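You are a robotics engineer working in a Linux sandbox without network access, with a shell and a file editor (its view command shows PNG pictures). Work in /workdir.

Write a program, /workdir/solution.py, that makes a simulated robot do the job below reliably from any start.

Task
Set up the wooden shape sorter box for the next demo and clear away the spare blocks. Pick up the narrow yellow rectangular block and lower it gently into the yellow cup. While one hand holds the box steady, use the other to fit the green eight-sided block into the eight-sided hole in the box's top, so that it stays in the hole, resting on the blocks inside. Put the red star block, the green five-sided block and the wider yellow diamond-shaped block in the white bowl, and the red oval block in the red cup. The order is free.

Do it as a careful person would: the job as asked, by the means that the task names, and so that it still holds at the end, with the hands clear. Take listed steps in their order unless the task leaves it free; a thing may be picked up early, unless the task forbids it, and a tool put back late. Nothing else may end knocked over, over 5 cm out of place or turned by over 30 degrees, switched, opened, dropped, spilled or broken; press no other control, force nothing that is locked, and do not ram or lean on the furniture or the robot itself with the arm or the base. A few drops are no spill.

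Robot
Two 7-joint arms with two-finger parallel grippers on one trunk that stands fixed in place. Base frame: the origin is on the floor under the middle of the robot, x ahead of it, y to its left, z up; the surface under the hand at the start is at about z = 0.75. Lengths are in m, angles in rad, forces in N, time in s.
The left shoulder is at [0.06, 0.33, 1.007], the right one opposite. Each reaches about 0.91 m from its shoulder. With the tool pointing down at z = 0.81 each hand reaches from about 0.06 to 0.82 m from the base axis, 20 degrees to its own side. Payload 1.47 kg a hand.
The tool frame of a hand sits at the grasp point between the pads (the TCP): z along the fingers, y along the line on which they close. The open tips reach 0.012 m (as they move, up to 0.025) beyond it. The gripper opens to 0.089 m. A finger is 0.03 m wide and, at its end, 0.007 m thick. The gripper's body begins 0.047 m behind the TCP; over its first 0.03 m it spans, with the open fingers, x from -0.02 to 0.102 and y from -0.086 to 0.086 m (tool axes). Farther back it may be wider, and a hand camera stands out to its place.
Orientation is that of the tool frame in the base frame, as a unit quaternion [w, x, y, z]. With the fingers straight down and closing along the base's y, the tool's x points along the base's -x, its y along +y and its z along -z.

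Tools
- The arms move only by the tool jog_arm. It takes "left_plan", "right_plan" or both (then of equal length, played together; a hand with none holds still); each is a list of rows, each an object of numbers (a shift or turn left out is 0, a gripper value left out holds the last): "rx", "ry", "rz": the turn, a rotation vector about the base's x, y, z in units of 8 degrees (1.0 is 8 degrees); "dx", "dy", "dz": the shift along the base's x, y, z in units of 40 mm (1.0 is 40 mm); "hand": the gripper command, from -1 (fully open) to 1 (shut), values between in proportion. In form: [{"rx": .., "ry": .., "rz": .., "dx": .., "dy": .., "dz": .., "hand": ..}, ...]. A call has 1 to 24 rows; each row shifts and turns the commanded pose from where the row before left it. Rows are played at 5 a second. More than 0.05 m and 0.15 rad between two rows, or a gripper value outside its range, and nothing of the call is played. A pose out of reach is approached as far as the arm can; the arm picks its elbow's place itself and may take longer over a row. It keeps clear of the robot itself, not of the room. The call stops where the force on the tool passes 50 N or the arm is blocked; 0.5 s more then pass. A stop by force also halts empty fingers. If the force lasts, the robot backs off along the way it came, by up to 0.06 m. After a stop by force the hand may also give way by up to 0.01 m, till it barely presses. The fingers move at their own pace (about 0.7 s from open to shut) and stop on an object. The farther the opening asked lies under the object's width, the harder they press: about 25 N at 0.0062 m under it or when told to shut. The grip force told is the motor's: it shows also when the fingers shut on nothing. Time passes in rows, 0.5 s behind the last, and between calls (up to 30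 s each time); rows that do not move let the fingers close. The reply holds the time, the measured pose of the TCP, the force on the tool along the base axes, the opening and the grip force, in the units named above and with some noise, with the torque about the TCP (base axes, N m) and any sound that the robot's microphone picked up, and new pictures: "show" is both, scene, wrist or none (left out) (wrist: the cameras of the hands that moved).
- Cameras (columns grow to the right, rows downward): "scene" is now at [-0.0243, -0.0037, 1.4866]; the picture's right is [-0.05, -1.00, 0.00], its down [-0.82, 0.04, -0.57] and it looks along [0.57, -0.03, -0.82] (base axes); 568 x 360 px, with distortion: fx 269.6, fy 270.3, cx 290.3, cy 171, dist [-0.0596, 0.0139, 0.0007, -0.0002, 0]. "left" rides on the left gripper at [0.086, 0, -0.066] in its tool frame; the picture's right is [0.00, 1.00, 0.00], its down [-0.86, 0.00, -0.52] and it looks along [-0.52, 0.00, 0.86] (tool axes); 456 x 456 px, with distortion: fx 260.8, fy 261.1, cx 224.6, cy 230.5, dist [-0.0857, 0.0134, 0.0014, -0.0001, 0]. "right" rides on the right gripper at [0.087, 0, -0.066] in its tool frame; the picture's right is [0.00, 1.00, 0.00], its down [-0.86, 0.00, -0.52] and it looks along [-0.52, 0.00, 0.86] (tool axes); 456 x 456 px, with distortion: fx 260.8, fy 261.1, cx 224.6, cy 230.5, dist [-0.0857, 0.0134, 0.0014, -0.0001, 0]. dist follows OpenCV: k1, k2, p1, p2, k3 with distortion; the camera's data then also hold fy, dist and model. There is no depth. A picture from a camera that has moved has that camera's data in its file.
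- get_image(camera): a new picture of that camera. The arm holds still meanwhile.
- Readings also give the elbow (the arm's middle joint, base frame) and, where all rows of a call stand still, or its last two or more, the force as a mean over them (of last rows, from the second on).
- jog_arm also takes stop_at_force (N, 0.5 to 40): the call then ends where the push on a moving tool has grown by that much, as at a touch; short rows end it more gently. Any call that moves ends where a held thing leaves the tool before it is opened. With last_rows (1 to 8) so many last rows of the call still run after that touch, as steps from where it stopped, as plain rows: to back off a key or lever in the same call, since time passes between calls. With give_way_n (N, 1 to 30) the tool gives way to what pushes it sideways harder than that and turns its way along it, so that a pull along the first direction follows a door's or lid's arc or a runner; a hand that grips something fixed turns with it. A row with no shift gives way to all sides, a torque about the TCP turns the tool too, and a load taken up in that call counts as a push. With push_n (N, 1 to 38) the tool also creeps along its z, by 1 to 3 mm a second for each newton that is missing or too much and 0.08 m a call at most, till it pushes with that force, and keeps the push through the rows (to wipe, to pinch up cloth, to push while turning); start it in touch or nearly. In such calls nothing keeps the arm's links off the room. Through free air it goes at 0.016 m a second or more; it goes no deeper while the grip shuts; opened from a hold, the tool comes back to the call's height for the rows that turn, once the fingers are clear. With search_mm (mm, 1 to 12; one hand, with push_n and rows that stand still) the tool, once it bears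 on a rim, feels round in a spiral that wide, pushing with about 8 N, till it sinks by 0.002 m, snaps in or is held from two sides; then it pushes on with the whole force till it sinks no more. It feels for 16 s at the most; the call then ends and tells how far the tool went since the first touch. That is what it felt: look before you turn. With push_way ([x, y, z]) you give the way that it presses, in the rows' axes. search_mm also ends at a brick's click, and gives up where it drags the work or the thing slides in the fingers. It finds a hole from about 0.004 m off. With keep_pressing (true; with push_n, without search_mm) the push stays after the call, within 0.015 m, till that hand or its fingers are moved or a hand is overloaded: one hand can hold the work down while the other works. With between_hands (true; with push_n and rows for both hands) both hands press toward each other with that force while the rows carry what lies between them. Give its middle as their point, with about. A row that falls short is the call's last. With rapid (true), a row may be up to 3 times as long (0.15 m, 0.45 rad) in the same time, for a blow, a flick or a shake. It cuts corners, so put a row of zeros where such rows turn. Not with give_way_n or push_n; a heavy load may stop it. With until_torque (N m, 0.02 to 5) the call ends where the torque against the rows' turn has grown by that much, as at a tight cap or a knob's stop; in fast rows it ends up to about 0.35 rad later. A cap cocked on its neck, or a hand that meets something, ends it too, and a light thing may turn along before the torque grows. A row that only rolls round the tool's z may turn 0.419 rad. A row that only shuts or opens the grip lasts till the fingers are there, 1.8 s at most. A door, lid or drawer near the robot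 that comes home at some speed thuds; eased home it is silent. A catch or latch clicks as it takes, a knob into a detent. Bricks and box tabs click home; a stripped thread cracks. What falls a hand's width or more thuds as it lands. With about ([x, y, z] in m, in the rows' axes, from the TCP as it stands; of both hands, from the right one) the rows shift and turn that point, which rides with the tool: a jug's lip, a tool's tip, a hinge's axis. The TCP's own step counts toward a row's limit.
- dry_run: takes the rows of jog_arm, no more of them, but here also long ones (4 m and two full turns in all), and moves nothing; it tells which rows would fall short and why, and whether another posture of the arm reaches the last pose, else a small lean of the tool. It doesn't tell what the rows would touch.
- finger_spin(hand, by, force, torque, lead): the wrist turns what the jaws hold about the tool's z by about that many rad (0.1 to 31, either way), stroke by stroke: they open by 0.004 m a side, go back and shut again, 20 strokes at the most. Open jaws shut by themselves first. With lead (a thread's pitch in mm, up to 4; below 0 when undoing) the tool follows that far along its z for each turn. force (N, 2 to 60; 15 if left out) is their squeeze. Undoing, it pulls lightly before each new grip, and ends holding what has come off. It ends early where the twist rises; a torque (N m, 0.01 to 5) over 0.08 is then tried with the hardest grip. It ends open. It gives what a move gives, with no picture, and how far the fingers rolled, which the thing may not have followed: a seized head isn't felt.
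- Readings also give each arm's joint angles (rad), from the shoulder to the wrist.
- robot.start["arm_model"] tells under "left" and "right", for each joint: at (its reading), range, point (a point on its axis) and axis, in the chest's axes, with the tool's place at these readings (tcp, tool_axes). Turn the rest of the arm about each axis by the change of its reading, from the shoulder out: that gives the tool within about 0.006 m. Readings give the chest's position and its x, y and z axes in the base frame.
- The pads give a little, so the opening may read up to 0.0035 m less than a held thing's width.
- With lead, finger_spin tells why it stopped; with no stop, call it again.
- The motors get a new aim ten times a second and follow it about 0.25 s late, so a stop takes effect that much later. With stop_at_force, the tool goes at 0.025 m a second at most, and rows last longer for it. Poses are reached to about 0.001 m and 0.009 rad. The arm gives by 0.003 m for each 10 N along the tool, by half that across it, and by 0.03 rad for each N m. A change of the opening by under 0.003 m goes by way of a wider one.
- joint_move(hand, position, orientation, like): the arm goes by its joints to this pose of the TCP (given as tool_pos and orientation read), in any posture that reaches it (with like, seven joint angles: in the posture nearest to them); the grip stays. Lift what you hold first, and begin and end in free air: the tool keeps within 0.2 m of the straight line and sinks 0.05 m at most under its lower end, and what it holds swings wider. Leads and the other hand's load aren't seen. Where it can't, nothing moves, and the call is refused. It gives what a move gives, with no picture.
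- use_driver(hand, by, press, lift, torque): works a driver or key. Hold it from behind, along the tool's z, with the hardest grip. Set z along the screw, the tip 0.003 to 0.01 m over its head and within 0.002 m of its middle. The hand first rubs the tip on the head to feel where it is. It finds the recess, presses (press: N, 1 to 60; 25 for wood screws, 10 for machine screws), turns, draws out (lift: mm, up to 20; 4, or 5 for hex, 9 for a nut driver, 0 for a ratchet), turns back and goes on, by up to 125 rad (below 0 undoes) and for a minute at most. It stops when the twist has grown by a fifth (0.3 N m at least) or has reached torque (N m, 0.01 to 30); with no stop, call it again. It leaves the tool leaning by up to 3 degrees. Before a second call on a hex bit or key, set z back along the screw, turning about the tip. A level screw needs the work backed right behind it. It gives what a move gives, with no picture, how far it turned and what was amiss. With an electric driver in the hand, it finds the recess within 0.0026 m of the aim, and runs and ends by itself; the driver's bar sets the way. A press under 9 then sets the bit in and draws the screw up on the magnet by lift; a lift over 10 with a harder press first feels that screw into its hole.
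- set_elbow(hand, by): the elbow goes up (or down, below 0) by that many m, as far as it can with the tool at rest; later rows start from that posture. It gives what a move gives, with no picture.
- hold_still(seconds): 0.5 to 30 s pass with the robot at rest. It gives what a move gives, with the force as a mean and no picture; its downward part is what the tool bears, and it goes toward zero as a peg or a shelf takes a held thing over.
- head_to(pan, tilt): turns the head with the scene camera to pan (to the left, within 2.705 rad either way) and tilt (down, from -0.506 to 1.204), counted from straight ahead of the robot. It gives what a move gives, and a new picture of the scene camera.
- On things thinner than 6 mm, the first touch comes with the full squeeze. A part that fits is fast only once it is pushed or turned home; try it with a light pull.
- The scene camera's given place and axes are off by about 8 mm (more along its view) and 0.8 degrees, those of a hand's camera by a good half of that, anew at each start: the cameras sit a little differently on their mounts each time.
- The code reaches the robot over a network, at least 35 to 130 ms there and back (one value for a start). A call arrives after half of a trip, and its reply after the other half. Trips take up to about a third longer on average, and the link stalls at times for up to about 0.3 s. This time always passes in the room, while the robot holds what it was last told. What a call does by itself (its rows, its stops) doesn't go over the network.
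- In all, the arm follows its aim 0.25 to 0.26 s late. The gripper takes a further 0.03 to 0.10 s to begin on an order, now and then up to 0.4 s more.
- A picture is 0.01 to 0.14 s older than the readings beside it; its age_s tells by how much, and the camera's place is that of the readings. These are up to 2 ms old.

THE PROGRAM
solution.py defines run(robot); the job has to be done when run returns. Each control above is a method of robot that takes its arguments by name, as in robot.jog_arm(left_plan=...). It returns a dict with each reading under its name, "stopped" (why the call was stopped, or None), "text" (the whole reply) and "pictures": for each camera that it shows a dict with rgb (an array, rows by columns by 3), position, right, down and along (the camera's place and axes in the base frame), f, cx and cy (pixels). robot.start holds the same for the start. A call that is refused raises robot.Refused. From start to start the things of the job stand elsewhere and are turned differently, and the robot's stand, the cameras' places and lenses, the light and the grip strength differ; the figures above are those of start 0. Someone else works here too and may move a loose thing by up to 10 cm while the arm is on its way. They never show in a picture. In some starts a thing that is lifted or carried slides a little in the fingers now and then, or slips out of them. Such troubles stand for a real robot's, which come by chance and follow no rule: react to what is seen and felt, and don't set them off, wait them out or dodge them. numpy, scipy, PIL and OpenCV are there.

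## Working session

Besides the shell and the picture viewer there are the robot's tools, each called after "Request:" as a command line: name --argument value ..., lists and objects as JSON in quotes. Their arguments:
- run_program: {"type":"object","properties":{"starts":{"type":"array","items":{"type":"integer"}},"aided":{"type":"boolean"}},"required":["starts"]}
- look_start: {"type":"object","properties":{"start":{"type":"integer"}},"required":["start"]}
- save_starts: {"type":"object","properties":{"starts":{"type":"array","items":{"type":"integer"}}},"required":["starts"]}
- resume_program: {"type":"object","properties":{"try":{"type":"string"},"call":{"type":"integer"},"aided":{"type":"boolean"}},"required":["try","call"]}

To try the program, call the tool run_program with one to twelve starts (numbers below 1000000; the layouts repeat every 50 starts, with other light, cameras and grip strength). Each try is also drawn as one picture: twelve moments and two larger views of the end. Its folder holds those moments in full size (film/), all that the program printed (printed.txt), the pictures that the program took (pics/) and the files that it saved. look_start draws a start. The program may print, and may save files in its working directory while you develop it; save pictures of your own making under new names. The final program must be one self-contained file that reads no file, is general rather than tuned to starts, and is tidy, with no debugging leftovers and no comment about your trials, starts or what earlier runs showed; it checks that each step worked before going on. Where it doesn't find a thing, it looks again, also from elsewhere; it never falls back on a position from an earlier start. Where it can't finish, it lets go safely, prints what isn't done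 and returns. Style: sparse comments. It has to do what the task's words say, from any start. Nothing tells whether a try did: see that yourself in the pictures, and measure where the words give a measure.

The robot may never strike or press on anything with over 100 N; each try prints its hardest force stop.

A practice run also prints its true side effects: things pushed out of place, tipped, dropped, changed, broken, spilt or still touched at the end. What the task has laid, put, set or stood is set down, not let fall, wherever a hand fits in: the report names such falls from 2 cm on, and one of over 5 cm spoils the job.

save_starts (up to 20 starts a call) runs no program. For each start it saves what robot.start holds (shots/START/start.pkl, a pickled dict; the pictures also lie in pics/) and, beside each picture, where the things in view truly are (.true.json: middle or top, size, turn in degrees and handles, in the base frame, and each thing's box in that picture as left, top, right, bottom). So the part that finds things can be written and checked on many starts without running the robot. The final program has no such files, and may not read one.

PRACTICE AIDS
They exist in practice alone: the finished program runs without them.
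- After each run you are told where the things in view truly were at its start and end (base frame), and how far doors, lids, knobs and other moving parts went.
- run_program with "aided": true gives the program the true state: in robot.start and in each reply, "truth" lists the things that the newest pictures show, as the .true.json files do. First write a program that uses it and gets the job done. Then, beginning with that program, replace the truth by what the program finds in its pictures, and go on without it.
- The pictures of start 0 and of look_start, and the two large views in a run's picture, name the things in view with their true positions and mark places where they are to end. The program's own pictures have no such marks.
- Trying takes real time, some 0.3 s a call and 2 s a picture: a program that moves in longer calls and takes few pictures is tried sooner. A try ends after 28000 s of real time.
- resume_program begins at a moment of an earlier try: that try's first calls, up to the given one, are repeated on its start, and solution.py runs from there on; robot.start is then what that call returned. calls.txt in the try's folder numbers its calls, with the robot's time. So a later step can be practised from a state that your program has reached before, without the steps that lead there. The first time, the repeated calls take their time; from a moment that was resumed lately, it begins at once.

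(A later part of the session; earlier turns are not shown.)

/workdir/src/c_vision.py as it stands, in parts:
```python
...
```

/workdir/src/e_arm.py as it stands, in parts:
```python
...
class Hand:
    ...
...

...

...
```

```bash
    def scale(self, point):
        """Pixels to the metre at a point."""
        return self.focal[0] / max((point - self.origin) @ self.axes[:, 2], 0.05)

    def spread(self, point):
        return 0.02 * norm(point - self.origin)


class View(Camera):
    """A picture with its colour masks; blind marks what the hands and nearer things hide."""

    def __init__(self, picture, mount, hand_parts=()):
        super().__init__(picture, *camera_pose(picture), mount)
        self.rgb = cv2.GaussianBlur(picture["rgb"].astype(np.float32), (0, 0), 0.6)
        self.light = self.rgb[..., :2].mean(2)
        self.blind = self.hands = self.silhouette(hand_parts, 3)
        hue, sat, val = cv2.split(cv2.cvtColor(self.rgb / 255, cv2.COLOR_RGB2HSV))
        hue = (hue + 20) % 360 - 20
        beyond_wood = sat > np.interp(hue, [26, 29, 35, 41, 50, 58], [1.1, 0.9, 0.74, 0.6, 0.5, 0.38])
        masks = {
            "red": (hue < 16) & (sat > np.interp(val, [0.3, 0.8], [0.55, 0.2])) & (val > 0.15),
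            "yellow": (hue < 64) & beyond_wood & (val > 0.2),
            "green": ((hue > np.where(val < 0.6, 55, 72)) & (hue < 176) & (val > 0.1)
                      & (sat > np.interp(val, [0.25, 0.6], [0.4, 0.15]))),
            "white": (sat < 0.17) & (val > 0.45),
        }
        self.masks = {colour: mask.astype(np.float32) for colour, mask in masks.items()}
        gx, gy = (cv2.Sobel(self.rgb, -1, dx, 1 - dx, scale=1 / 8) for dx in (1, 0))
        self.tensor = np.dstack([dot(gx, gx), dot(gx, gy), dot(gy, gy)])

    def silhouette(self, bodies, grow=0):
        """The mask of convex bodies, each given by its corners."""
        mask = np.zeros(self.light.shape, np.uint8)
        for corners in bodies:
            if ((corners - self.origin) @ self.axes[:, 2]).min() > 0.005:
                cv2.fillConvexPoly(mask, cv2.convexHull(np.round(self.project(corners)).astype(np.int32)), 1)
        return cv2.dilate(mask, disc(grow)) > 0

    def hide(self, things):
        self.blind = self.hands | self.silhouette([thing.corners for thing in things], 2)

    def shows(self, pixels):
        inside = ((pixels > 3) & (pixels < np.array(self.blind.shape[::-1]) - 4)).all(-1)
        return inside & ~pixel_at(self.blind, pixels)

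    def edges_of(self, thing):
        if thing.name == "box":
            return (*HOLE_EDGES, None)
        return thing.shape.edges(thing.to_own(self.origin), max(0.002, 4 / self.scale(thing.centre)))

    def trace(self, thing, edges):
        return self.project_edges(thing.to_base(edges[0]), edges[1] @ thing.axes.T)

    def shown(self, thing):
        """The share of a thing's outline that this view would show."""
        return self.shows(self.trace(thing, self.edges_of(thing))[0]).mean()

    def from_above(self, image, z):
        pixels = self.project(at_height(GRID, z)).astype(np.float32)
        return cv2.remap(image * ~self.blind, pixels[..., 0], pixels[..., 1], cv2.INTER_LINEAR)

    def change_across(self, pixels, normals):
        """The squared change of colour across the normals, and in all."""
        xx, xy, yy = np.moveaxis(pixel_at(self.tensor, pixels), -1, 0)
        nx, ny = normals[..., 0], normals[..., 1]
        return xx * nx * nx + 2 * xy * nx * ny + yy * ny * ny, xx + yy

    def rate(self, pixels, normals, outer, colour, edginess, for_colour):
        """The mean over an outline of edginess, plus for_colour where its colour is inside and not outside."""
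        inside, outside = (pixel_at(self.masks[colour], pixels + step * normals) for step in (-2.5, 2.5))
        value = edginess + for_colour * np.where(outer, inside - 2 * outside, inside)
        weight = np.where(outer, 1.0, 0.6)
        seen = weight * self.shows(pixels)
        return dot(value, seen) / np.maximum(seen.sum(-1), 0.35 * weight.sum())

    def agreement(self, pixels, normals, outer, colour):
        """A lenient score for an outline, or a batch of them."""
        across, total = self.change_across(pixels, normals)
        strength = np.sqrt(np.maximum(2 * across - total, 0))
        return self.rate(pixels, normals, outer, colour, strength / (strength + 8), 0.25)

    def likeness(self, pixels, normals, outer, colour):
        """A strict score, which tells like shapes apart."""
        across, total = self.change_across(pixels, normals)
        offsets, strength = nearest_edges(self.rgb, pixels, normals, 2)
        edginess = np.exp(-offsets ** 2) * (across / (total + 2)) ** 6 * strength / (strength + 10)
        return self.rate(pixels, normals, outer, colour, edginess, 0.15)


def nearest_edges(image, pixels, normals, reach):
    """The clearest edge within reach along each normal: its offset and strength. In grey, rising edges only."""
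    offsets = np.arange(-reach - 1, reach + 1.01, 0.5)
    lines = pixels[:, None] + offsets[:, None] * normals[:, None]
    aside = (normals[:, ::-1] * [1, -1])[:, None]
    planes = np.moveaxis(np.atleast_3d(image), -1, 0)
    profile = np.stack([sum(sample(plane, lines + k * aside) for k in (-1, 0, 1)) / 3 for plane in planes], -1)
    step = profile[:, 3:] - profile[:, :-3]
    step = step[..., 0] if image.ndim == 2 else norm(step)
    offsets = offsets[:-3] + 0.75
    best = np.clip((step * np.exp(-0.5 * (offsets / reach) ** 2)).argmax(1), 1, len(offsets) - 2)
    a, b, c = (step[np.arange(len(step)), best + k] for k in (-1, 0, 1))
    return offsets[best] + 0.5 * np.clip(0.5 * (a - c) / np.minimum(a - 2 * b + c, -1e-6), -1, 1), b


def lock_on(image, shows, model, freedoms, reaches):
    """The shift and turn x that lay model(x) -> (pixels, normals) on the picture's edges, and the share that fits.

    Each row of freedoms is a likely shift and turn."""
    x = np.zeros(len(freedoms))
    for reach in reaches:
        pixels, normals = model(x @ freedoms)
        offsets, strength = nearest_edges(image, pixels, normals, reach)
        seen = shows(pixels)
        weight = seen * np.clip(strength / 24, 0, 1) * (strength > 8)
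        slopes = np.stack([dot(model(x @ freedoms + step / 100)[0] - pixels, normals) * 100 for step in freedoms], 1)
        change, miss = np.zeros(len(x)), offsets
        for _ in range(6):
            weighted = slopes.T * (weight / (1 + (miss / (0.35 * reach)) ** 2))
            change = np.linalg.solve(weighted @ slopes + np.eye(len(x)), weighted @ offsets - x)
            miss = offsets - slopes @ change
        x = x + change
    return x @ freedoms, np.sum((weight > 0) & (np.abs(miss) < 1)) / max(seen.sum(), 0.25 * len(seen))


def rising_shift(image, shows, pixels, normals, reach):
    """The shift in pixels that lays an outline best on edges from dark to light."""
    shifts = shifts_within(reach, 1.5)
    inside, outside = (pixel_at(image, pixels + shifts + step * normals) for step in (-1.5, 1.5))
    return shifts[dot(np.clip(outside - inside, -40, 40), shows(pixels + shifts)).argmax(), 0]


def slide(view, thing, reach):
    """The thing, shifted on its level by up to reach to where its outline agrees best with the picture."""
    edges = view.edges_of(thing)
    pixels, normals = view.trace(thing, edges)
    anchor = at_height(thing.centre, BOX_TOP) if thing.name == "box" else thing.centre
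    reach *= view.scale(anchor)
    if thing.name == "box":
        shift, score = rising_shift(view.light, view.shows, pixels, normals, reach), 0.0
    else:
        shifts = shifts_within(reach, np.clip(reach / 6, 1, 3))
        scores = view.agreement(pixels + shifts, normals, edges[2], thing.shape.colour)
        shift, score = shifts[scores.argmax(), 0], scores.max()
    return Thing(thing.name, thing.centre + view.on_level(view.project(anchor) + shift, anchor[2]) - anchor,
                 thing.axes, score)


def refine(view, thing, freedoms=ON_LEVEL):
    """The thing, fitted to the picture's edges and scored; the box goes by the holes in its top."""
    image = view.light if thing.name == "box" else view.rgb
    if thing.name in VESSELS:
        freedoms = freedoms[:2]
    for reaches in ((4, 3), (2, 1.5)):
        edges = view.edges_of(thing)
        x, share = lock_on(image, view.shows, lambda x: view.trace(thing.moved(x[:3], x[3:]), edges), freedoms, reaches)
        thing = thing.moved(x[:3], x[3:])
    if thing.name == "box":
        thing.score = share
    else:
        rate = view.agreement if thing.name in VESSELS else view.likeness
        thing.score = rate(*view.trace(thing, edges), edges[2], thing.shape.colour)
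    thing.spread = view.spread(thing.centre)
    return thing


def fit_block(view, name, place, level, freedoms=ON_LEVEL):
    """The block as it best explains what is seen near a place, standing or else lying."""
    shape, fits = SHAPES[name], []
    for lying, rest in enumerate([np.eye(3)] + shape.lying):
        period = np.pi if lying else shape.period
        yaws = np.linspace(0, period, int(np.ceil(period / 0.16)), endpoint=False)
        tries = [slide(view, Thing.resting(name, place, about_z(yaw) @ rest, level), 0.014) for yaw in yaws]
        for thing in sorted(tries, key=lambda t: -t.score)[:2 if lying else 3]:
            fits.append(refine(view, thing, freedoms))
            fits[-1].score -= 0.04 * bool(lying)
        if best_of(fits).score > 0.6:
            break
    return best_of(fits)


def fit_held(view, block, tool):
    """A held block, which may have slid or swung between the pads since it was last seen."""
    x, y, z = tool.T
    freedoms = np.array([[*0.002 * x, 0, 0, 0], [*0.002 * z, 0, 0, 0], [*0.0005 * y, 0, 0, 0],
                         [0, 0, 0, *0.03 * y], [0, 0, 0, *0.03 * z], [0, 0, 0, *0.01 * x]])
    shifts = (shifts_within(0.012, 0.0015) + [0, 0.004]) @ np.array([x, z])
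    tries = []
    for swing in np.linspace(-0.6, 0.6, 13):
        swung = block.moved(0, swing * y)
        points, ways, outer = view.edges_of(swung)
        outlines = view.project_edges(swung.to_base(points) + shifts, ways @ swung.axes.T)
        scores = view.agreement(*outlines, outer, block.shape.colour)
        tries.append(Thing(block.name, swung.centre + shifts[scores.argmax(), 0], swung.axes, scores.max()))
    kept = refine(view, block, freedoms)
    slid = best_of(refine(view, thing, freedoms) for thing in sorted(tries, key=lambda t: -t.score)[:3])
    return slid if slid.score > kept.score + 0.04 else kept


def find_vessel(view, name):
    """The likeliest cup or bowl in the picture."""
    shape = SHAPES[name]
    rim, foot = (view.from_above(view.masks[shape.colour], TABLE + z) for z in (shape.height, 0.01))
    around = disc((shape.radius + 0.016) / CELL)
    cv2.circle(around, (len(around) // 2,) * 2, int((shape.radius + 0.006) / CELL), 0, -1)
    fill = (0.6 * mean_under(rim, disc(0.8 * shape.radius / CELL)) - 0.5 * mean_under(rim, around)
            + 0.4 * mean_under(foot, disc(0.8 * norm(shape.foot[0, :2]) / CELL)))
    fill[np.abs(GRID[..., 1]) > 0.6] = 0
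    fits = []
    while fill.max() > 0.3 and len(fits) < 3:
        place = GRID[np.unravel_index(fill.argmax(), fill.shape)]
        fill[norm(GRID - place) < shape.radius] = 0
        fits.append(refine(view, slide(view, Thing.resting(name, place), 0.014)))
    return best_of(fit for fit in fits if view.shown(fit) > 0.6)


def find_box(view):
    """The likeliest box in the picture, by the holes in its top."""
    top = view.from_above(view.rgb[..., 1:].mean(2), BOX_TOP)
    plate = cv2.morphologyEx(top, cv2.MORPH_CLOSE, disc(0.024 / CELL))
    dark = np.clip((plate - top) / (0.35 * plate + 1), 0, 1) * (plate > 110)
    half = int(0.09 / CELL)

    def stencil(polygons, yaw):
        image = np.zeros((2 * half + 1,) * 2, np.uint8)
        for polygon in polygons:
            cells = (polygon @ about_z(yaw)[:2, :2].T / CELL + half)[:, ::-1]
            cv2.fillPoly(image, [np.round(cells * 16).astype(np.int32)], 1, shift=4)
        return image

    tries = []
    for yaw in np.arange(0, 2 * np.pi, np.pi / 24):
        holes = stencil(HOLES, yaw)
        wood = stencil([SQUARE * 0.062], yaw) & (1 - holes)
        score = mean_under(dark, holes) - mean_under(np.maximum(dark, top < 80), wood)
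        tries.append(Thing.resting("box", GRID[np.unravel_index(score.argmax(), score.shape)], about_z(yaw),
                                   score=score.max()))
    tries = [box for box in sorted(tries, key=lambda t: -t.score)[:6] if box.score > 0.15]
    fits = [refine(view, slide(view, box, 0.008)) for box in tries]
    return best_of(fit for fit in fits if view.shown(fit) > 0.7)


def find_patches(mask):
    """The middle pixel and the area of each patch in a mask."""
    mask = cv2.morphologyEx(mask.astype(np.uint8), cv2.MORPH_CLOSE, disc(1))
    mask = cv2.morphologyEx(mask, cv2.MORPH_OPEN, disc(1))
    contours = cv2.findContours(mask, cv2.RETR_EXTERNAL, cv2.CHAIN_APPROX_NONE)[0]
    moments = [cv2.moments(cv2.convexHull(contour)) for contour in contours]
    return [(np.array([m["m10"], m["m01"]]) / m["m00"], m["m00"]) for m in moments if m["m00"] > 12]
EOF
cat > src/d_world.py <<'EOF'


# ---------------------------------------------------------------- what stands where

class World:
    """The things as last seen. A thing that is not where it was is forgotten till a picture shows it again."""

    def __init__(self):
        self.things, self.done, self.held = {}, {}, None

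    def missing(self):
        return [name for name in SHAPES if name not in {*self.things, *self.done, self.held}]

    def contents(self, goal):
        """The blocks put into a vessel or the box; they are kept in its frame, so they move with it."""
        holder = self.things.get(goal)
        return [Thing(name, holder.to_base(block.centre), holder.axes @ block.axes)
                for name, block in self.done.items() if holder and GOALS[name] == goal]

    def obstacles(self):
        return [*self.things.values(), *self.contents("bowl"), *self.contents("box")]

    def stow(self, block):
        holder = self.things[GOALS[block.name]]
        self.things.pop(block.name, None)
        self.done[block.name] = Thing(block.name, holder.to_own(block.centre), holder.axes.T @ block.axes)

    def holder_of(self, block):
        """The vessel that a block is in, or the box that it is on or in."""
        holders = (self.things[name] for name in ("box", *VESSELS) if name in self.things)
        return next((holder for holder in holders if holder.beside(block.centre) < 0), None)

    def in_front(self, view, thing):
        """The things that may hide part of a thing."""
        def distance(other):
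            return norm(other.centre[:2] - view.origin[:2])

        holder = self.holder_of(thing) if thing.name in GOALS else None
        if holder and holder.name == "box":
            return []
        others = [other for other in self.obstacles() if other.name != thing.name and other is not holder]
        if thing.name == "box":
            return [other for other in others if other.top > BOX_TOP]
        return [other for other in others if distance(other) < distance(thing) and thing.beside(other.centre) > 0]

    def see(self, view):
        for name in SHAPES:
            if name in self.things:
                self.check(view, self.things[name])
            if name in self.missing() and name not in GOALS:
                view.hide([self.things["box"]] if "box" in self.things else [])
                found = find_box(view) if name == "box" else find_vessel(view, name)
                if found and found.sure:
                    self.things[name] = found
        for colour in {SHAPES[name].colour for name in self.missing() if name in GOALS}:
            self.find_blocks(view, colour)

    def check(self, view, thing):
        view.hide(self.in_front(view, thing))
        shown, spread = view.shown(thing), view.spread(thing.centre)
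        if shown < (0.6 if thing.name in GOALS else 0.35):
            return
        holder = self.holder_of(thing) if thing.name in GOALS else None
        fit = best_of(refine(view, start, TILTING if holder and holder.name == "bowl" else ON_LEVEL)
                      for start in (thing, slide(view, thing, thing.spread + spread)))
        if thing.name in GOALS and shown > 0.8 and spread < 0.005 < thing.spread:
            del self.things[thing.name]
            self.identify(view, thing.shape.colour, [(fit.centre if fit.sure else thing.centre, holder)])
        elif fit.sure:
            if spread < 1.25 * thing.spread or norm(fit.centre - thing.centre) > 0.6 * (spread + thing.spread):
                self.things[thing.name] = fit
        elif shown > (0.85 if thing.name in GOALS else 0.5) and spread < max(0.008, 1.25 * thing.spread):
            del self.things[thing.name]

    def find_blocks(self, view, colour):
        """Looks for blocks in the patches of a colour that no known thing explains."""
        known = [thing.corners for thing in self.obstacles() if thing.shape.colour == colour]
        explained = view.hands | view.silhouette(known, 4)
        box = self.things.get("box")
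        if box:
            top = box.corners[:4]
            explained |= view.silhouette([box.corners], 2) & ~view.silhouette([np.r_[top, top + 0.04 * UP]])
            explained |= view.silhouette([box.to_base(at_height(hole, box.shape.height / 2)) for hole in HOLES], 1)
        holders = [self.things[name] for name in ("box", *VESSELS) if name in self.things]
        for pixel, area in find_patches((view.masks[colour] > 0) & ~explained):
            places = []
            for holder in [None, *holders]:
                place = view.on_level(pixel, (holder.floor(holder.centre) if holder else TABLE) + 0.024)
                if holder:
                    borne = holder.beside(place) < 0.005
                else:
                    borne = all(other.beside(place) > 0 for other in holders)
                within = 0.15 < place[0] < 1.0 and abs(place[1]) < 0.62
                if borne and within and 0.00015 < area / view.scale(place) ** 2 < 0.005:
                    places.append((place, holder))
            self.identify(view, colour, places)

    def identify(self, view, colour, places):
        """Names the block of a colour at one of the places; of two claims to a name, the clearer one keeps it."""
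        names = [name for name in GOALS if SHAPES[name].colour == colour and name not in {*self.done, self.held}]
        free = [name for name in names if name not in self.things]
        fits = []
        for (place, holder), name in itertools.product(places, names if free else []):
            level = holder.floor(place) if holder else TABLE
            view.hide(self.in_front(view, Thing.resting(name, place, level=level)))
            fit = fit_block(view, name, place, level, TILTING if holder and holder.name == "bowl" else ON_LEVEL)
            taken = any(other.beside(fit.centre) < 0 for other in self.obstacles() if other.name in GOALS)
            if fit.sure and view.shown(fit) > 0.6 and not taken:
                fits.append(fit)
        for fit in sorted(fits, key=lambda thing: -thing.score):
            rival = self.things.get(fit.name)
            if rival and fit.score - 30 * fit.spread < rival.score - 30 * rival.spread:
                continue
            if rival:
                self.things[free[0]] = Thing(free[0], rival.centre, rival.axes, 0.0, 0.012)
            self.things[fit.name] = fit
            return
EOF
cat > src/e_arm.py <<'EOF'


# ---------------------------------------------------------------- the arms
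# A pose is [x, y, z, yaw, lean x, lean y]: the tool points down with its camera toward yaw, then leans.

SHOULDER = {"left": np.array([0.06, 0.33, 1.007]), "right": np.array([0.06, -0.33, 1.007])}
UPPER_ARM, FOREARM, WRIST_OFFSET, HAND_LENGTH = 0.2977, 0.3512, 0.076, 0.247
WIDEST = 0.089
RISE = np.array([0.0, 0.0, 1.0, 0.0, 0.0, 0.0])
BOX_CORNERS = np.array(list(itertools.product((0, 1), repeat=3)))


class Setback(Exception):
    """A step did not go as planned."""


def tool_axes(poses):
    return turn(np.cross(at_height(poses[..., 4:], 0), UP)) @ about_z(poses[..., 3]) * [1, -1, -1]


def poses_from(side, positions, axes, roll=0.0):
    """Poses whose yaw lies within half a turn of the arm's own bearing plus roll."""
    z = axes[..., 2]
    lean = unit(z[..., :2]) * np.arccos(np.clip(-z[..., 2:], -1, 1))
    yaw = bearing((turn(np.cross(UP, at_height(lean, 0))) @ axes)[..., 0])
    near = bearing(positions - HAND_LENGTH * z - SHOULDER[side]) + roll
    return np.concatenate([positions, (near + wrap(yaw - near))[..., None], lean], -1)


def posture(side, poses):
    """The span from shoulder to wrist, the wrist's bend and the hand's roll, with the elbow up."""
    x, _, z = np.moveaxis(tool_axes(poses), -1, 0)
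    flange = poses[..., :3] - HAND_LENGTH * z - SHOULDER[side]
    out = unit(flange - dot(flange, z)[..., None] * z)
    wrist = flange - WRIST_OFFSET * out
    span = norm(wrist)
    fold = np.arccos(np.clip((span ** 2 + FOREARM ** 2 - UPPER_ARM ** 2) / (2 * span * FOREARM), -1, 1))
    slope = (np.arcsin(wrist[..., 2] / span) - fold - 0.22)[..., None]
    forearm = np.cos(slope) * unit(at_height(wrist, 0)) + np.sin(slope) * UP
    roll = np.arctan2(dot(np.cross(x, forearm), z), dot(forearm, x))
    return span, dot(forearm, out), np.maximum(np.abs(roll), np.abs(poses[..., 3] - bearing(flange)))


def strain(side, poses):
    """How hard poses are on an arm; infinite where it can't take them."""
    span, bend, roll = posture(side, poses)
    cost = (excess(span, 0.6, 0.035) + excess(span, 0.28, -0.06) + excess(bend, 0.55, -0.25)
            + excess(roll, 0, 3) + excess(roll, 2, 0.5))
    return np.where((span < 0.644) & (span > 0.18) & (bend > 0.15) & (roll < 2.7), cost, np.inf)


def within_reach(side, pose):
    """The pose, leaning outward as far as the arm needs to reach it."""
    pose = np.array(pose, float)
    while posture(side, pose)[0] > 0.642 and norm(pose[4:]) < 1.1:
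        pose[4:] += 0.02 * unit((pose[:3] - SHOULDER[side])[:2])
    return pose


def tip_length(opening):
    return np.sqrt(0.055 ** 2 - (opening / 2 - 0.0095) ** 2) - 0.0305


def gripper_boxes(opening):
    """Low and high corners of boxes round the fingers (six), their links (two), the body, camera and wrist."""
    w, t = opening / 2, tip_length(opening)
    finger = np.array([[(-0.015, w, t - 0.018), (0.015, w + 0.007, t)],
                       [(-0.015, w, t - 0.04), (0.015, w + 0.0115, t - 0.018)],
                       [(-0.017, w, t - 0.054), (0.017, w + 0.02, t - 0.04)],
                       [(-0.019, 0.6 * w, -0.077), (0.019, w + 0.042, t - 0.054)]])
    both = np.stack([finger, np.sort(finger * [1, -1, 1], 1)], 1).reshape(-1, 2, 3)
    return np.r_[both, [[(-0.04, -0.06, -0.15), (0.04, 0.06, -0.07)], [(0.02, -0.045, -0.12), (0.105, 0.045, -0.047)],
                        [(-0.045, -0.045, -0.3), (0.045, 0.045, -0.15)]]]


def gripper_points(opening):
    """Points on the edges of the gripper's boxes, and the room that each should keep."""
    points, margins = [], []
    for i, (low, high) in enumerate(gripper_boxes(opening)):
        counts = np.ceil((high - low) / ([0.015, 0.02, 0.006] if i < 6 else 0.03)).astype(int) + 1
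        grid = np.array(list(itertools.product(*(np.linspace(0, 1, n) for n in counts))))
        grid = grid[(grid % 1 == 0).sum(1) >= 2]
        points.append(low + grid * (high - low))
        margins.append(np.full(len(grid), 0.0 if i < 6 else 0.008))
    return np.concatenate(points), np.concatenate(margins)


def carry_to(poses, points):
    """Points of the tool frame in the base frame, for each pose."""
    return points @ np.swapaxes(tool_axes(poses), -1, -2) + poses[..., None, :3]


def room_from_gripper(pose, opening, points):
    local = (points - pose[:3]) @ tool_axes(pose)
    gaps = (np.maximum(low - local, local - high) for low, high in gripper_boxes(opening))
    return np.min([norm(np.maximum(gap, 0)) + np.minimum(gap.max(-1), 0) for gap in gaps], 0)


def waypoints(route, step):
    """Poses along a route, at most step apart."""
    poses = [route[0]]
    for a, b in zip(route, route[1:]):
        count = int(np.ceil(max(norm((b - a)[:3]) / step, norm((b - a)[3:]) / 0.13, 1e-6)))
        poses += list(np.linspace(a, b, count + 1)[1:])
    return np.array(poses)


def finger_edges(opening):
    """Points and directions of the open fingertips' outline, as the hand's own camera sees it."""
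    w, t = opening / 2, tip_length(opening) - 0.0014
    starts = np.array([(0.015, 0.0072, -0.014), (0.015, 0.0066, 0), (0.012, -0.0005, -0.0003), (-0.0137, -0.0005, -0.004)])
    ends = np.array([(0.015, 0.0072, -0.002), (0.015, 0.002, 0), (-0.012, -0.0005, -0.0003), (-0.0137, -0.0005, -0.03)])
    starts, ends = starts + [0, w, t], ends + [0, w, t]
    return along_lines(np.r_[starts, ends * [1, -1, 1]], np.r_[ends, starts * [1, -1, 1]], 0.0015)[:2]


class Hand:
    """One arm with its gripper and camera; held is the block that it holds, in the tool frame."""

    def __init__(self, robot, side):
        self.robot, self.side, self.sign = robot, side, 1 if side == "left" else -1
        self.mount, self.held, self.shots = np.zeros(6), None, []
        self.read(robot.start)

    def read(self, reply):
        def reading(name):
            return np.array(reply[f"{self.side}_{name}"], float)

        self.axes = Rotation.from_quat(np.roll(reading("orientation"), -1)).as_matrix()
        self.pose = poses_from(self.side, reading("tool_pos"), self.axes, self.sign * reading("joint angles")[6])
        self.opening, self.force = float(reading("opening")), reading("ft_force")

    def play(self, rows, **options):
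        reply = self.robot.jog_arm(**{f"{self.side}_plan": rows}, **options)
        self.read(reply)
        return reply

    def move(self, route, step=0.04, **options):
        """Goes through the poses of a route; tells why it stopped short, if it did."""
        poses = waypoints([self.pose, *route], step)
        axes = tool_axes(poses)
        turns = Rotation.from_matrix(axes[1:] @ np.swapaxes(axes[:-1], 1, 2)).as_rotvec(degrees=True) / 8
        rows = [dict(zip(("dx", "dy", "dz", "rx", "ry", "rz"), map(float, row)))
                for row in np.c_[np.diff(poses[:, :3], axis=0) / 0.04, turns]]
        rows.append({"dz": 0.0})
        for first in range(0, len(rows), 24):
            stopped = self.play(rows[first:first + 24], **options)["stopped"]
            if stopped:
                return stopped
        return None

    def go(self, route, tolerance=0.005, step=0.04):
        """Goes through a route in free air, and corrects till the end is met."""
        for _ in range(5):
            stopped = self.move(route, step)
            if stopped:
                raise Setback(f"the {self.side} arm was stopped: {stopped}")
            route = route[-1:]
            miss = norm((self.pose - route[0])[:3]) + 0.08 * norm((self.pose - route[0])[3:])
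            if miss < tolerance:
                return
        if miss > tolerance + 0.003:
            raise Setback(f"the {self.side} arm fell short")

    def lower(self, pose, force, step=0.005):
        """Feels its way to a pose; tells whether it touched something first."""
        return self.move([pose], step, stop_at_force=force) is not None

    def grip(self, opening):
        self.play([{"hand": float(np.clip(1 - 2 * opening / WIDEST, -1, 1))}])
        self.play([{"dz": 0.0}])

    def hold(self, block):
        self.held = Thing(block.name, (block.centre - self.pose[:3]) @ self.axes, self.axes.T @ block.axes)

    def carried(self):
        return Thing(self.held.name, self.pose[:3] + self.axes @ self.held.centre, self.axes @ self.held.axes)

    def parts(self):
        """The corners of the gripper's boxes, in the base frame."""
        return [carry_to(self.pose, low + BOX_CORNERS * (high - low)) for low, high in gripper_boxes(self.opening)]

    def snap(self):
        picture = self.play([{"dz": 0.0}], show="wrist")["pictures"][self.side]
        if self.opening > WIDEST - 0.003:
            origin, axes = camera_pose(picture)
            self.shots.append((picture, (origin - self.pose[:3]) @ self.axes, self.axes.T @ axes, self.opening))
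        return picture

    def calibrate(self):
        """Finds how the camera sits on its mount, from its pictures of the open fingers; tells whether it could."""
        pictures, origins, axes, openings = zip(*self.shots)
        light = cv2.GaussianBlur(np.max([picture["rgb"].mean(2) for picture in pictures], 0), (0, 0), 0.6)
        edges = finger_edges(np.mean(openings))

        def model(mount):
            return Camera(pictures[0], np.mean(origins, 0), np.mean(axes, 0), mount).project_edges(*edges)

        def everywhere(pixels):
            return np.ones(pixels.shape[:-1], bool)

        right, down = rising_shift(light, everywhere, *model(np.zeros(6)), 21) / pictures[0]["f"]
        rough = np.array([-0.1 * right, -0.1 * down, 0, 0, 0, 0])
        freedoms = 2 * np.diag([0.002, 0.002, 0.005, 0.007, 0.007, 0.007])
        fine, share = lock_on(light, everywhere, lambda x: model(rough + x), freedoms, (8, 6, 4, 2, 1.5))
        if share > 0.6:
            self.mount = rough + fine
        return share > 0.8
EOF
cd dev && cat > lib.py <<'EOF'
import glob,sys,pickle,time,json
sys.path.insert(0,'/workdir/dev')
for f in sorted(glob.glob('/workdir/src/[a-y]_*.py')): exec(compile(open(f).read(),f,'exec'))
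from data import logs
from grid import grid
from truth import truth
np.set_printoptions(precision=2,suppress=True,linewidth=170)
TN={'box':'shape sorter box','yellow cup':'cup yellow_top','red cup':'cup red_top','bowl':'bowl_top'}
def true_thing(T,n):
    t=T.get(TN.get(n,n+' block'))
    if t is None: return None
    if 'top' in t: return Thing.resting(n,np.array(t['top']))
    A=about_z(np.radians(t['yaw']))
    return Thing(n,np.array(t['centre'])-(A[:,1]*0.002 if n in('star','pentagon') else 0),A)
def draw(v,things,scale=1,im=None):
    if im is None: im=cv2.resize(v.rgb.astype(np.uint8)[...,::-1],None,fx=scale,fy=scale,interpolation=cv2.INTER_CUBIC).copy()
    for t in things:
        if t is None: continue
        P,_,outer=v.edges_of(t); P=t.to_base(P)
        if outer is None: outer=np.ones(len(P),bool)
        for p,o in zip((v.project(P)+.5)*scale-.5,outer): cv2.circle(im,tuple((p*8).astype(int)),6,(255,0,255) if o else (255,128,0),-1,cv2.LINE_AA,3)
    return im
def mask_line(im,m,scale=1,col=(0,255,0)):
    for c in cv2.findContours(m.astype(np.uint8),cv2.RETR_LIST,cv2.CHAIN_APPROX_SIMPLE)[0]: cv2.polylines(im,[(c*scale).astype(np.int32)],True,col)
    return im
def err(a,b):
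    e=(a.centre-b.centre)[:2]*1000
    p=a.shape.period or (2*np.pi if a.name=='box' else 0)
    return np.r_[e,np.degrees(wrap(bearing(a.axes[:,0])-bearing(b.axes[:,0]),p)) if p else 0]
class Fake:
    def __init__(s,start): s.start=start
    def jog_arm(s,**k): return s.start
def hand_at(e,h=None):
    return Hand(Fake(dict(e['state'],pictures={e['cam']:e['pic']})),h or e['cam'])
EOF
cat > t8.py <<'EOF'
from lib import *
L=logs(); M=pickle.load(open('/workdir/dev/mounts.pkl','rb'))
X=np.array([[0,0,.03],[0,0,.1],[0.03,0,.2]]); D=[]; ims=[]
for s in L:
  for h in('left','right'):
    E=[e for e in L[s] if e['cam']==h and e['state'][h+'_opening']>0.085]
    H=hand_at(E[0])
    for e in E[1:4]:
        H.robot.start=dict(e['state'],pictures={h:e['pic']}); H.snap()
    ok=H.calibrate(); pic,o,A,_=H.shots[0]
    def er(m):
        vt=Camera(pic,o,A,M[s,h]); v=Camera(pic,o,A,m); d=((X-vt.origin)@vt.axes)@v.axes.T; return (v.origin+d*((X[:,2]-v.origin[2])/d[:,2])[:,None]-X)[:,:2].ravel()*1000
    D.append(np.r_[er(np.zeros(6)),er(H.mount)]); print(s,h,ok,H.mount*1000,M[s,h]*1000,er(H.mount))
    if s==4:
      for e in L[s]:
        if e['cam']==h and e['tag']=='fingers':
            v=View(e['pic'],H.mount,hand_at(e).parts()[:8]); ims.append(mask_line(draw(v,[]),v.hands))
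print(np.sqrt(np.mean(np.square(D),0)))
grid(ims,'g.png',3)
EOF
python t8.py
```

```text
1 left True [-1.68  0.63  0.22 -6.89  1.42  4.97] [-0.73  0.92  1.05 -5.19 -3.8   2.49] [-0.12 -0.33  0.03  0.07  0.08  0.63]
1 right True [ 0.48 -2.31  4.78 -6.86 -0.28  8.49] [ 0.29 -0.89  3.5   5.32  1.27 11.39] [ 0.17  0.07 -1.   -0.13 -2.38 -0.48]
11 left True [ 0.74 -1.87  8.22 -4.78  2.59 -1.62] [ 0.45 -0.48  8.11  3.01  2.93  2.16] [ 0.62  0.34  0.01  0.18 -0.78 -0.15]
11 right True [-3.23  1.51 -5.33 -2.75 -2.35 -0.79] [ -2.06   0.88  -4.46  -4.73 -10.01  -8.81] [-0.7  -0.3  -0.23  0.44  0.23  1.59]
13 left True [-2.34  7.51 -1.89 -0.78  3.79 -5.05] [ -0.69   4.15  -1.39 -15.82  -3.05  -7.58] [-1.89 -0.82 -0.53 -0.32  1.17  0.37]
13 right True [-2.31  1.27 -8.09 -1.39 -6.58 -6.57] [-1.71  0.62 -6.12 -3.78 -8.49 -9.78] [-0.86 -0.4  -0.04 -0.18  0.75  0.19]
20 left True [ 3.04 -3.87  3.41 -1.47 -2.17 -0.55] [ 0.88 -1.53  2.44  8.59  4.61 13.07] [ 1.68  1.68  0.5   0.79 -0.81 -0.73]
20 right True [-0.54  2.24  1.72 -0.1  -2.72  3.91] [-0.44  0.73  0.8  -3.5  -2.8  -3.76] [-1.16 -0.27 -1.03  0.02 -0.81  0.62]
25 left True [ 2.4  -2.52  1.26 -6.28 -0.62  0.12] [ 0.98 -0.47  0.75  2.25  4.68  6.04] [ 1.38  0.91  0.49  0.37 -0.55 -0.46]
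25 right True [ -2.55   1.28  -1.36  -1.55   2.5  -11.34] [ -1.2    0.67   0.01  -3.33  -5.59 -16.95] [-0.85 -0.4  -0.22  0.28  0.35  1.27]
3 left True [-3.69 -3.22 -7.63  2.1   3.85  4.3 ] [-1.26 -2.1  -7.29 10.17 -6.92 -3.91] [-0.16 -1.21 -0.55 -0.28 -1.14  1.09]
3 right True [ 3.96 -0.91 -2.99 -1.35  1.4  -0.59] [ 2.4  -0.55 -1.93  2.6  11.12  0.78] [-0.5   0.3  -0.37 -0.32 -0.4  -1.1 ]
32 left True [-1.68 -1.4   4.8  -2.15  4.92 -6.84] [-0.28 -0.13  3.1   1.08 -1.17  0.65] [ 1.59 -0.49  0.64 -0.38 -0.24 -0.53]
32 right True [ 1.76  1.93 -0.42  4.25 -1.4   0.31] [ 0.41  0.98 -0.58 -4.59  1.69 -1.39] [0.34 0.92 0.81 0.81 1.51 0.73]
4 left True [-3.    5.4   4.38 -4.16  5.89 -1.64] [ -0.76   3.38   5.17 -16.58  -3.45  -6.09] [-0.78 -1.17  0.36 -0.45  1.76  0.54]
4 right True [-1.87 -5.85 -2.04  0.02 10.63  4.33] [ 0.07 -2.97 -3.31 14.14  0.4  -7.34] [ 1.62 -0.95  0.13  0.09 -1.58  1.72]
7 left True [-2.98 -1.54 -2.5  -0.02 -1.74 -4.83] [ -1.37  -1.27  -3.64   6.23  -6.6  -10.4 ] [-0.47 -1.12 -1.13 -0.63 -1.88  0.15]
7 right True [-8.34  0.78 -4.   -2.96  4.32  0.61] [ -4.15   0.58  -3.32  -2.88 -15.72   1.07] [-0.45 -1.54 -0.17 -0.38  0.06  0.97]
9 left True [-0.76 -1.25 -0.2   5.28  4.19  3.85] [ 0.03 -0.87 -1.17  4.81  0.13  3.7 ] [ 0.83 -0.28  0.46 -0.03  0.17  0.27]
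9 right True [ -2.76  -3.8   -5.04  -2.74  -0.85 -11.95] [ -1.6   -1.76  -4.59   8.85  -7.79 -14.2 ] [ 0.48 -0.27 -0.19  0.23 -1.15  0.88]
[3.42 2.11 3.57 2.67 4.26 3.53 0.99 0.83 0.55 0.39 1.1  0.85]
```

View /workdir/dev/g.png

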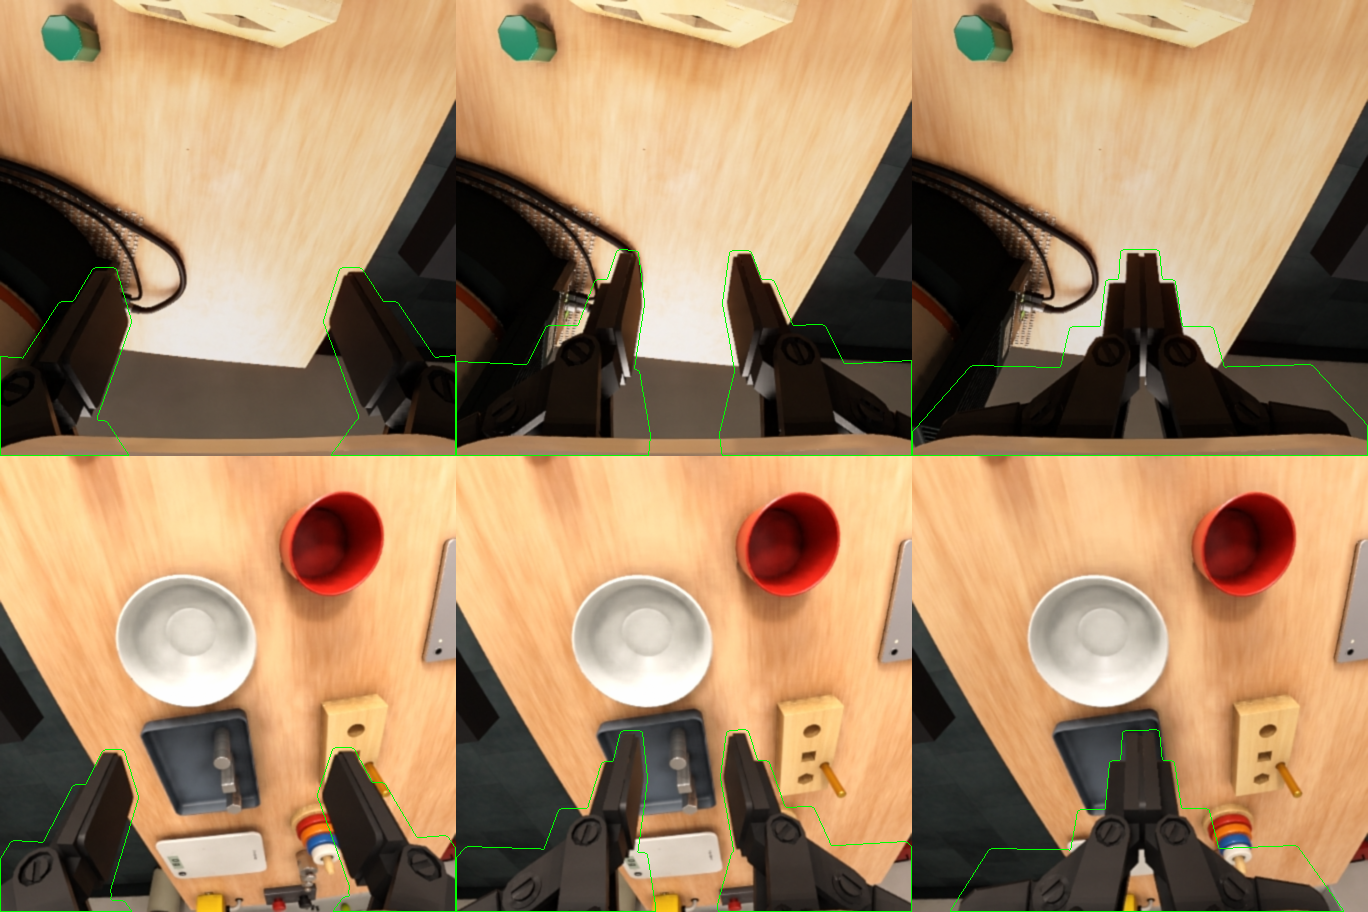

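```bash
cd /workdir && python - <<'EOF'
s=open('src/c_vision.py').read()
s=s.replace("def lock_on(image, shows, model, freedoms, reaches):","def lock_on(image, shows, model, freedoms, reaches, start=0.0):").replace("    x = np.zeros(len(freedoms))\n    for reach","    x = np.zeros(len(freedoms)) + start\n    for reach")
open('src/c_vision.py','w').write(s)
s=open('src/e_arm.py').read()
a=s.index("        rough = np.array"); 
s=s[:a]+'''        spread = np.array([0.004, 0.004, 0.01, 0.017, 0.017, 0.017])
        rough = np.array([-0.1 * right, -0.1 * down, 0, 0, 0, 0]) / spread
        mount, share = lock_on(light, everywhere, model, np.diag(spread), (8, 6, 4, 2, 1.5), rough)
        if share > 0.6:
            self.mount = mount
        return share > 0.8
'''
open('src/e_arm.py','w').write(s)
EOF
cd dev; python t8.py | tail -1
```

```text
[3.42 2.11 3.57 2.67 4.26 3.53 1.03 0.83 0.61 0.42 0.91 0.78]
```

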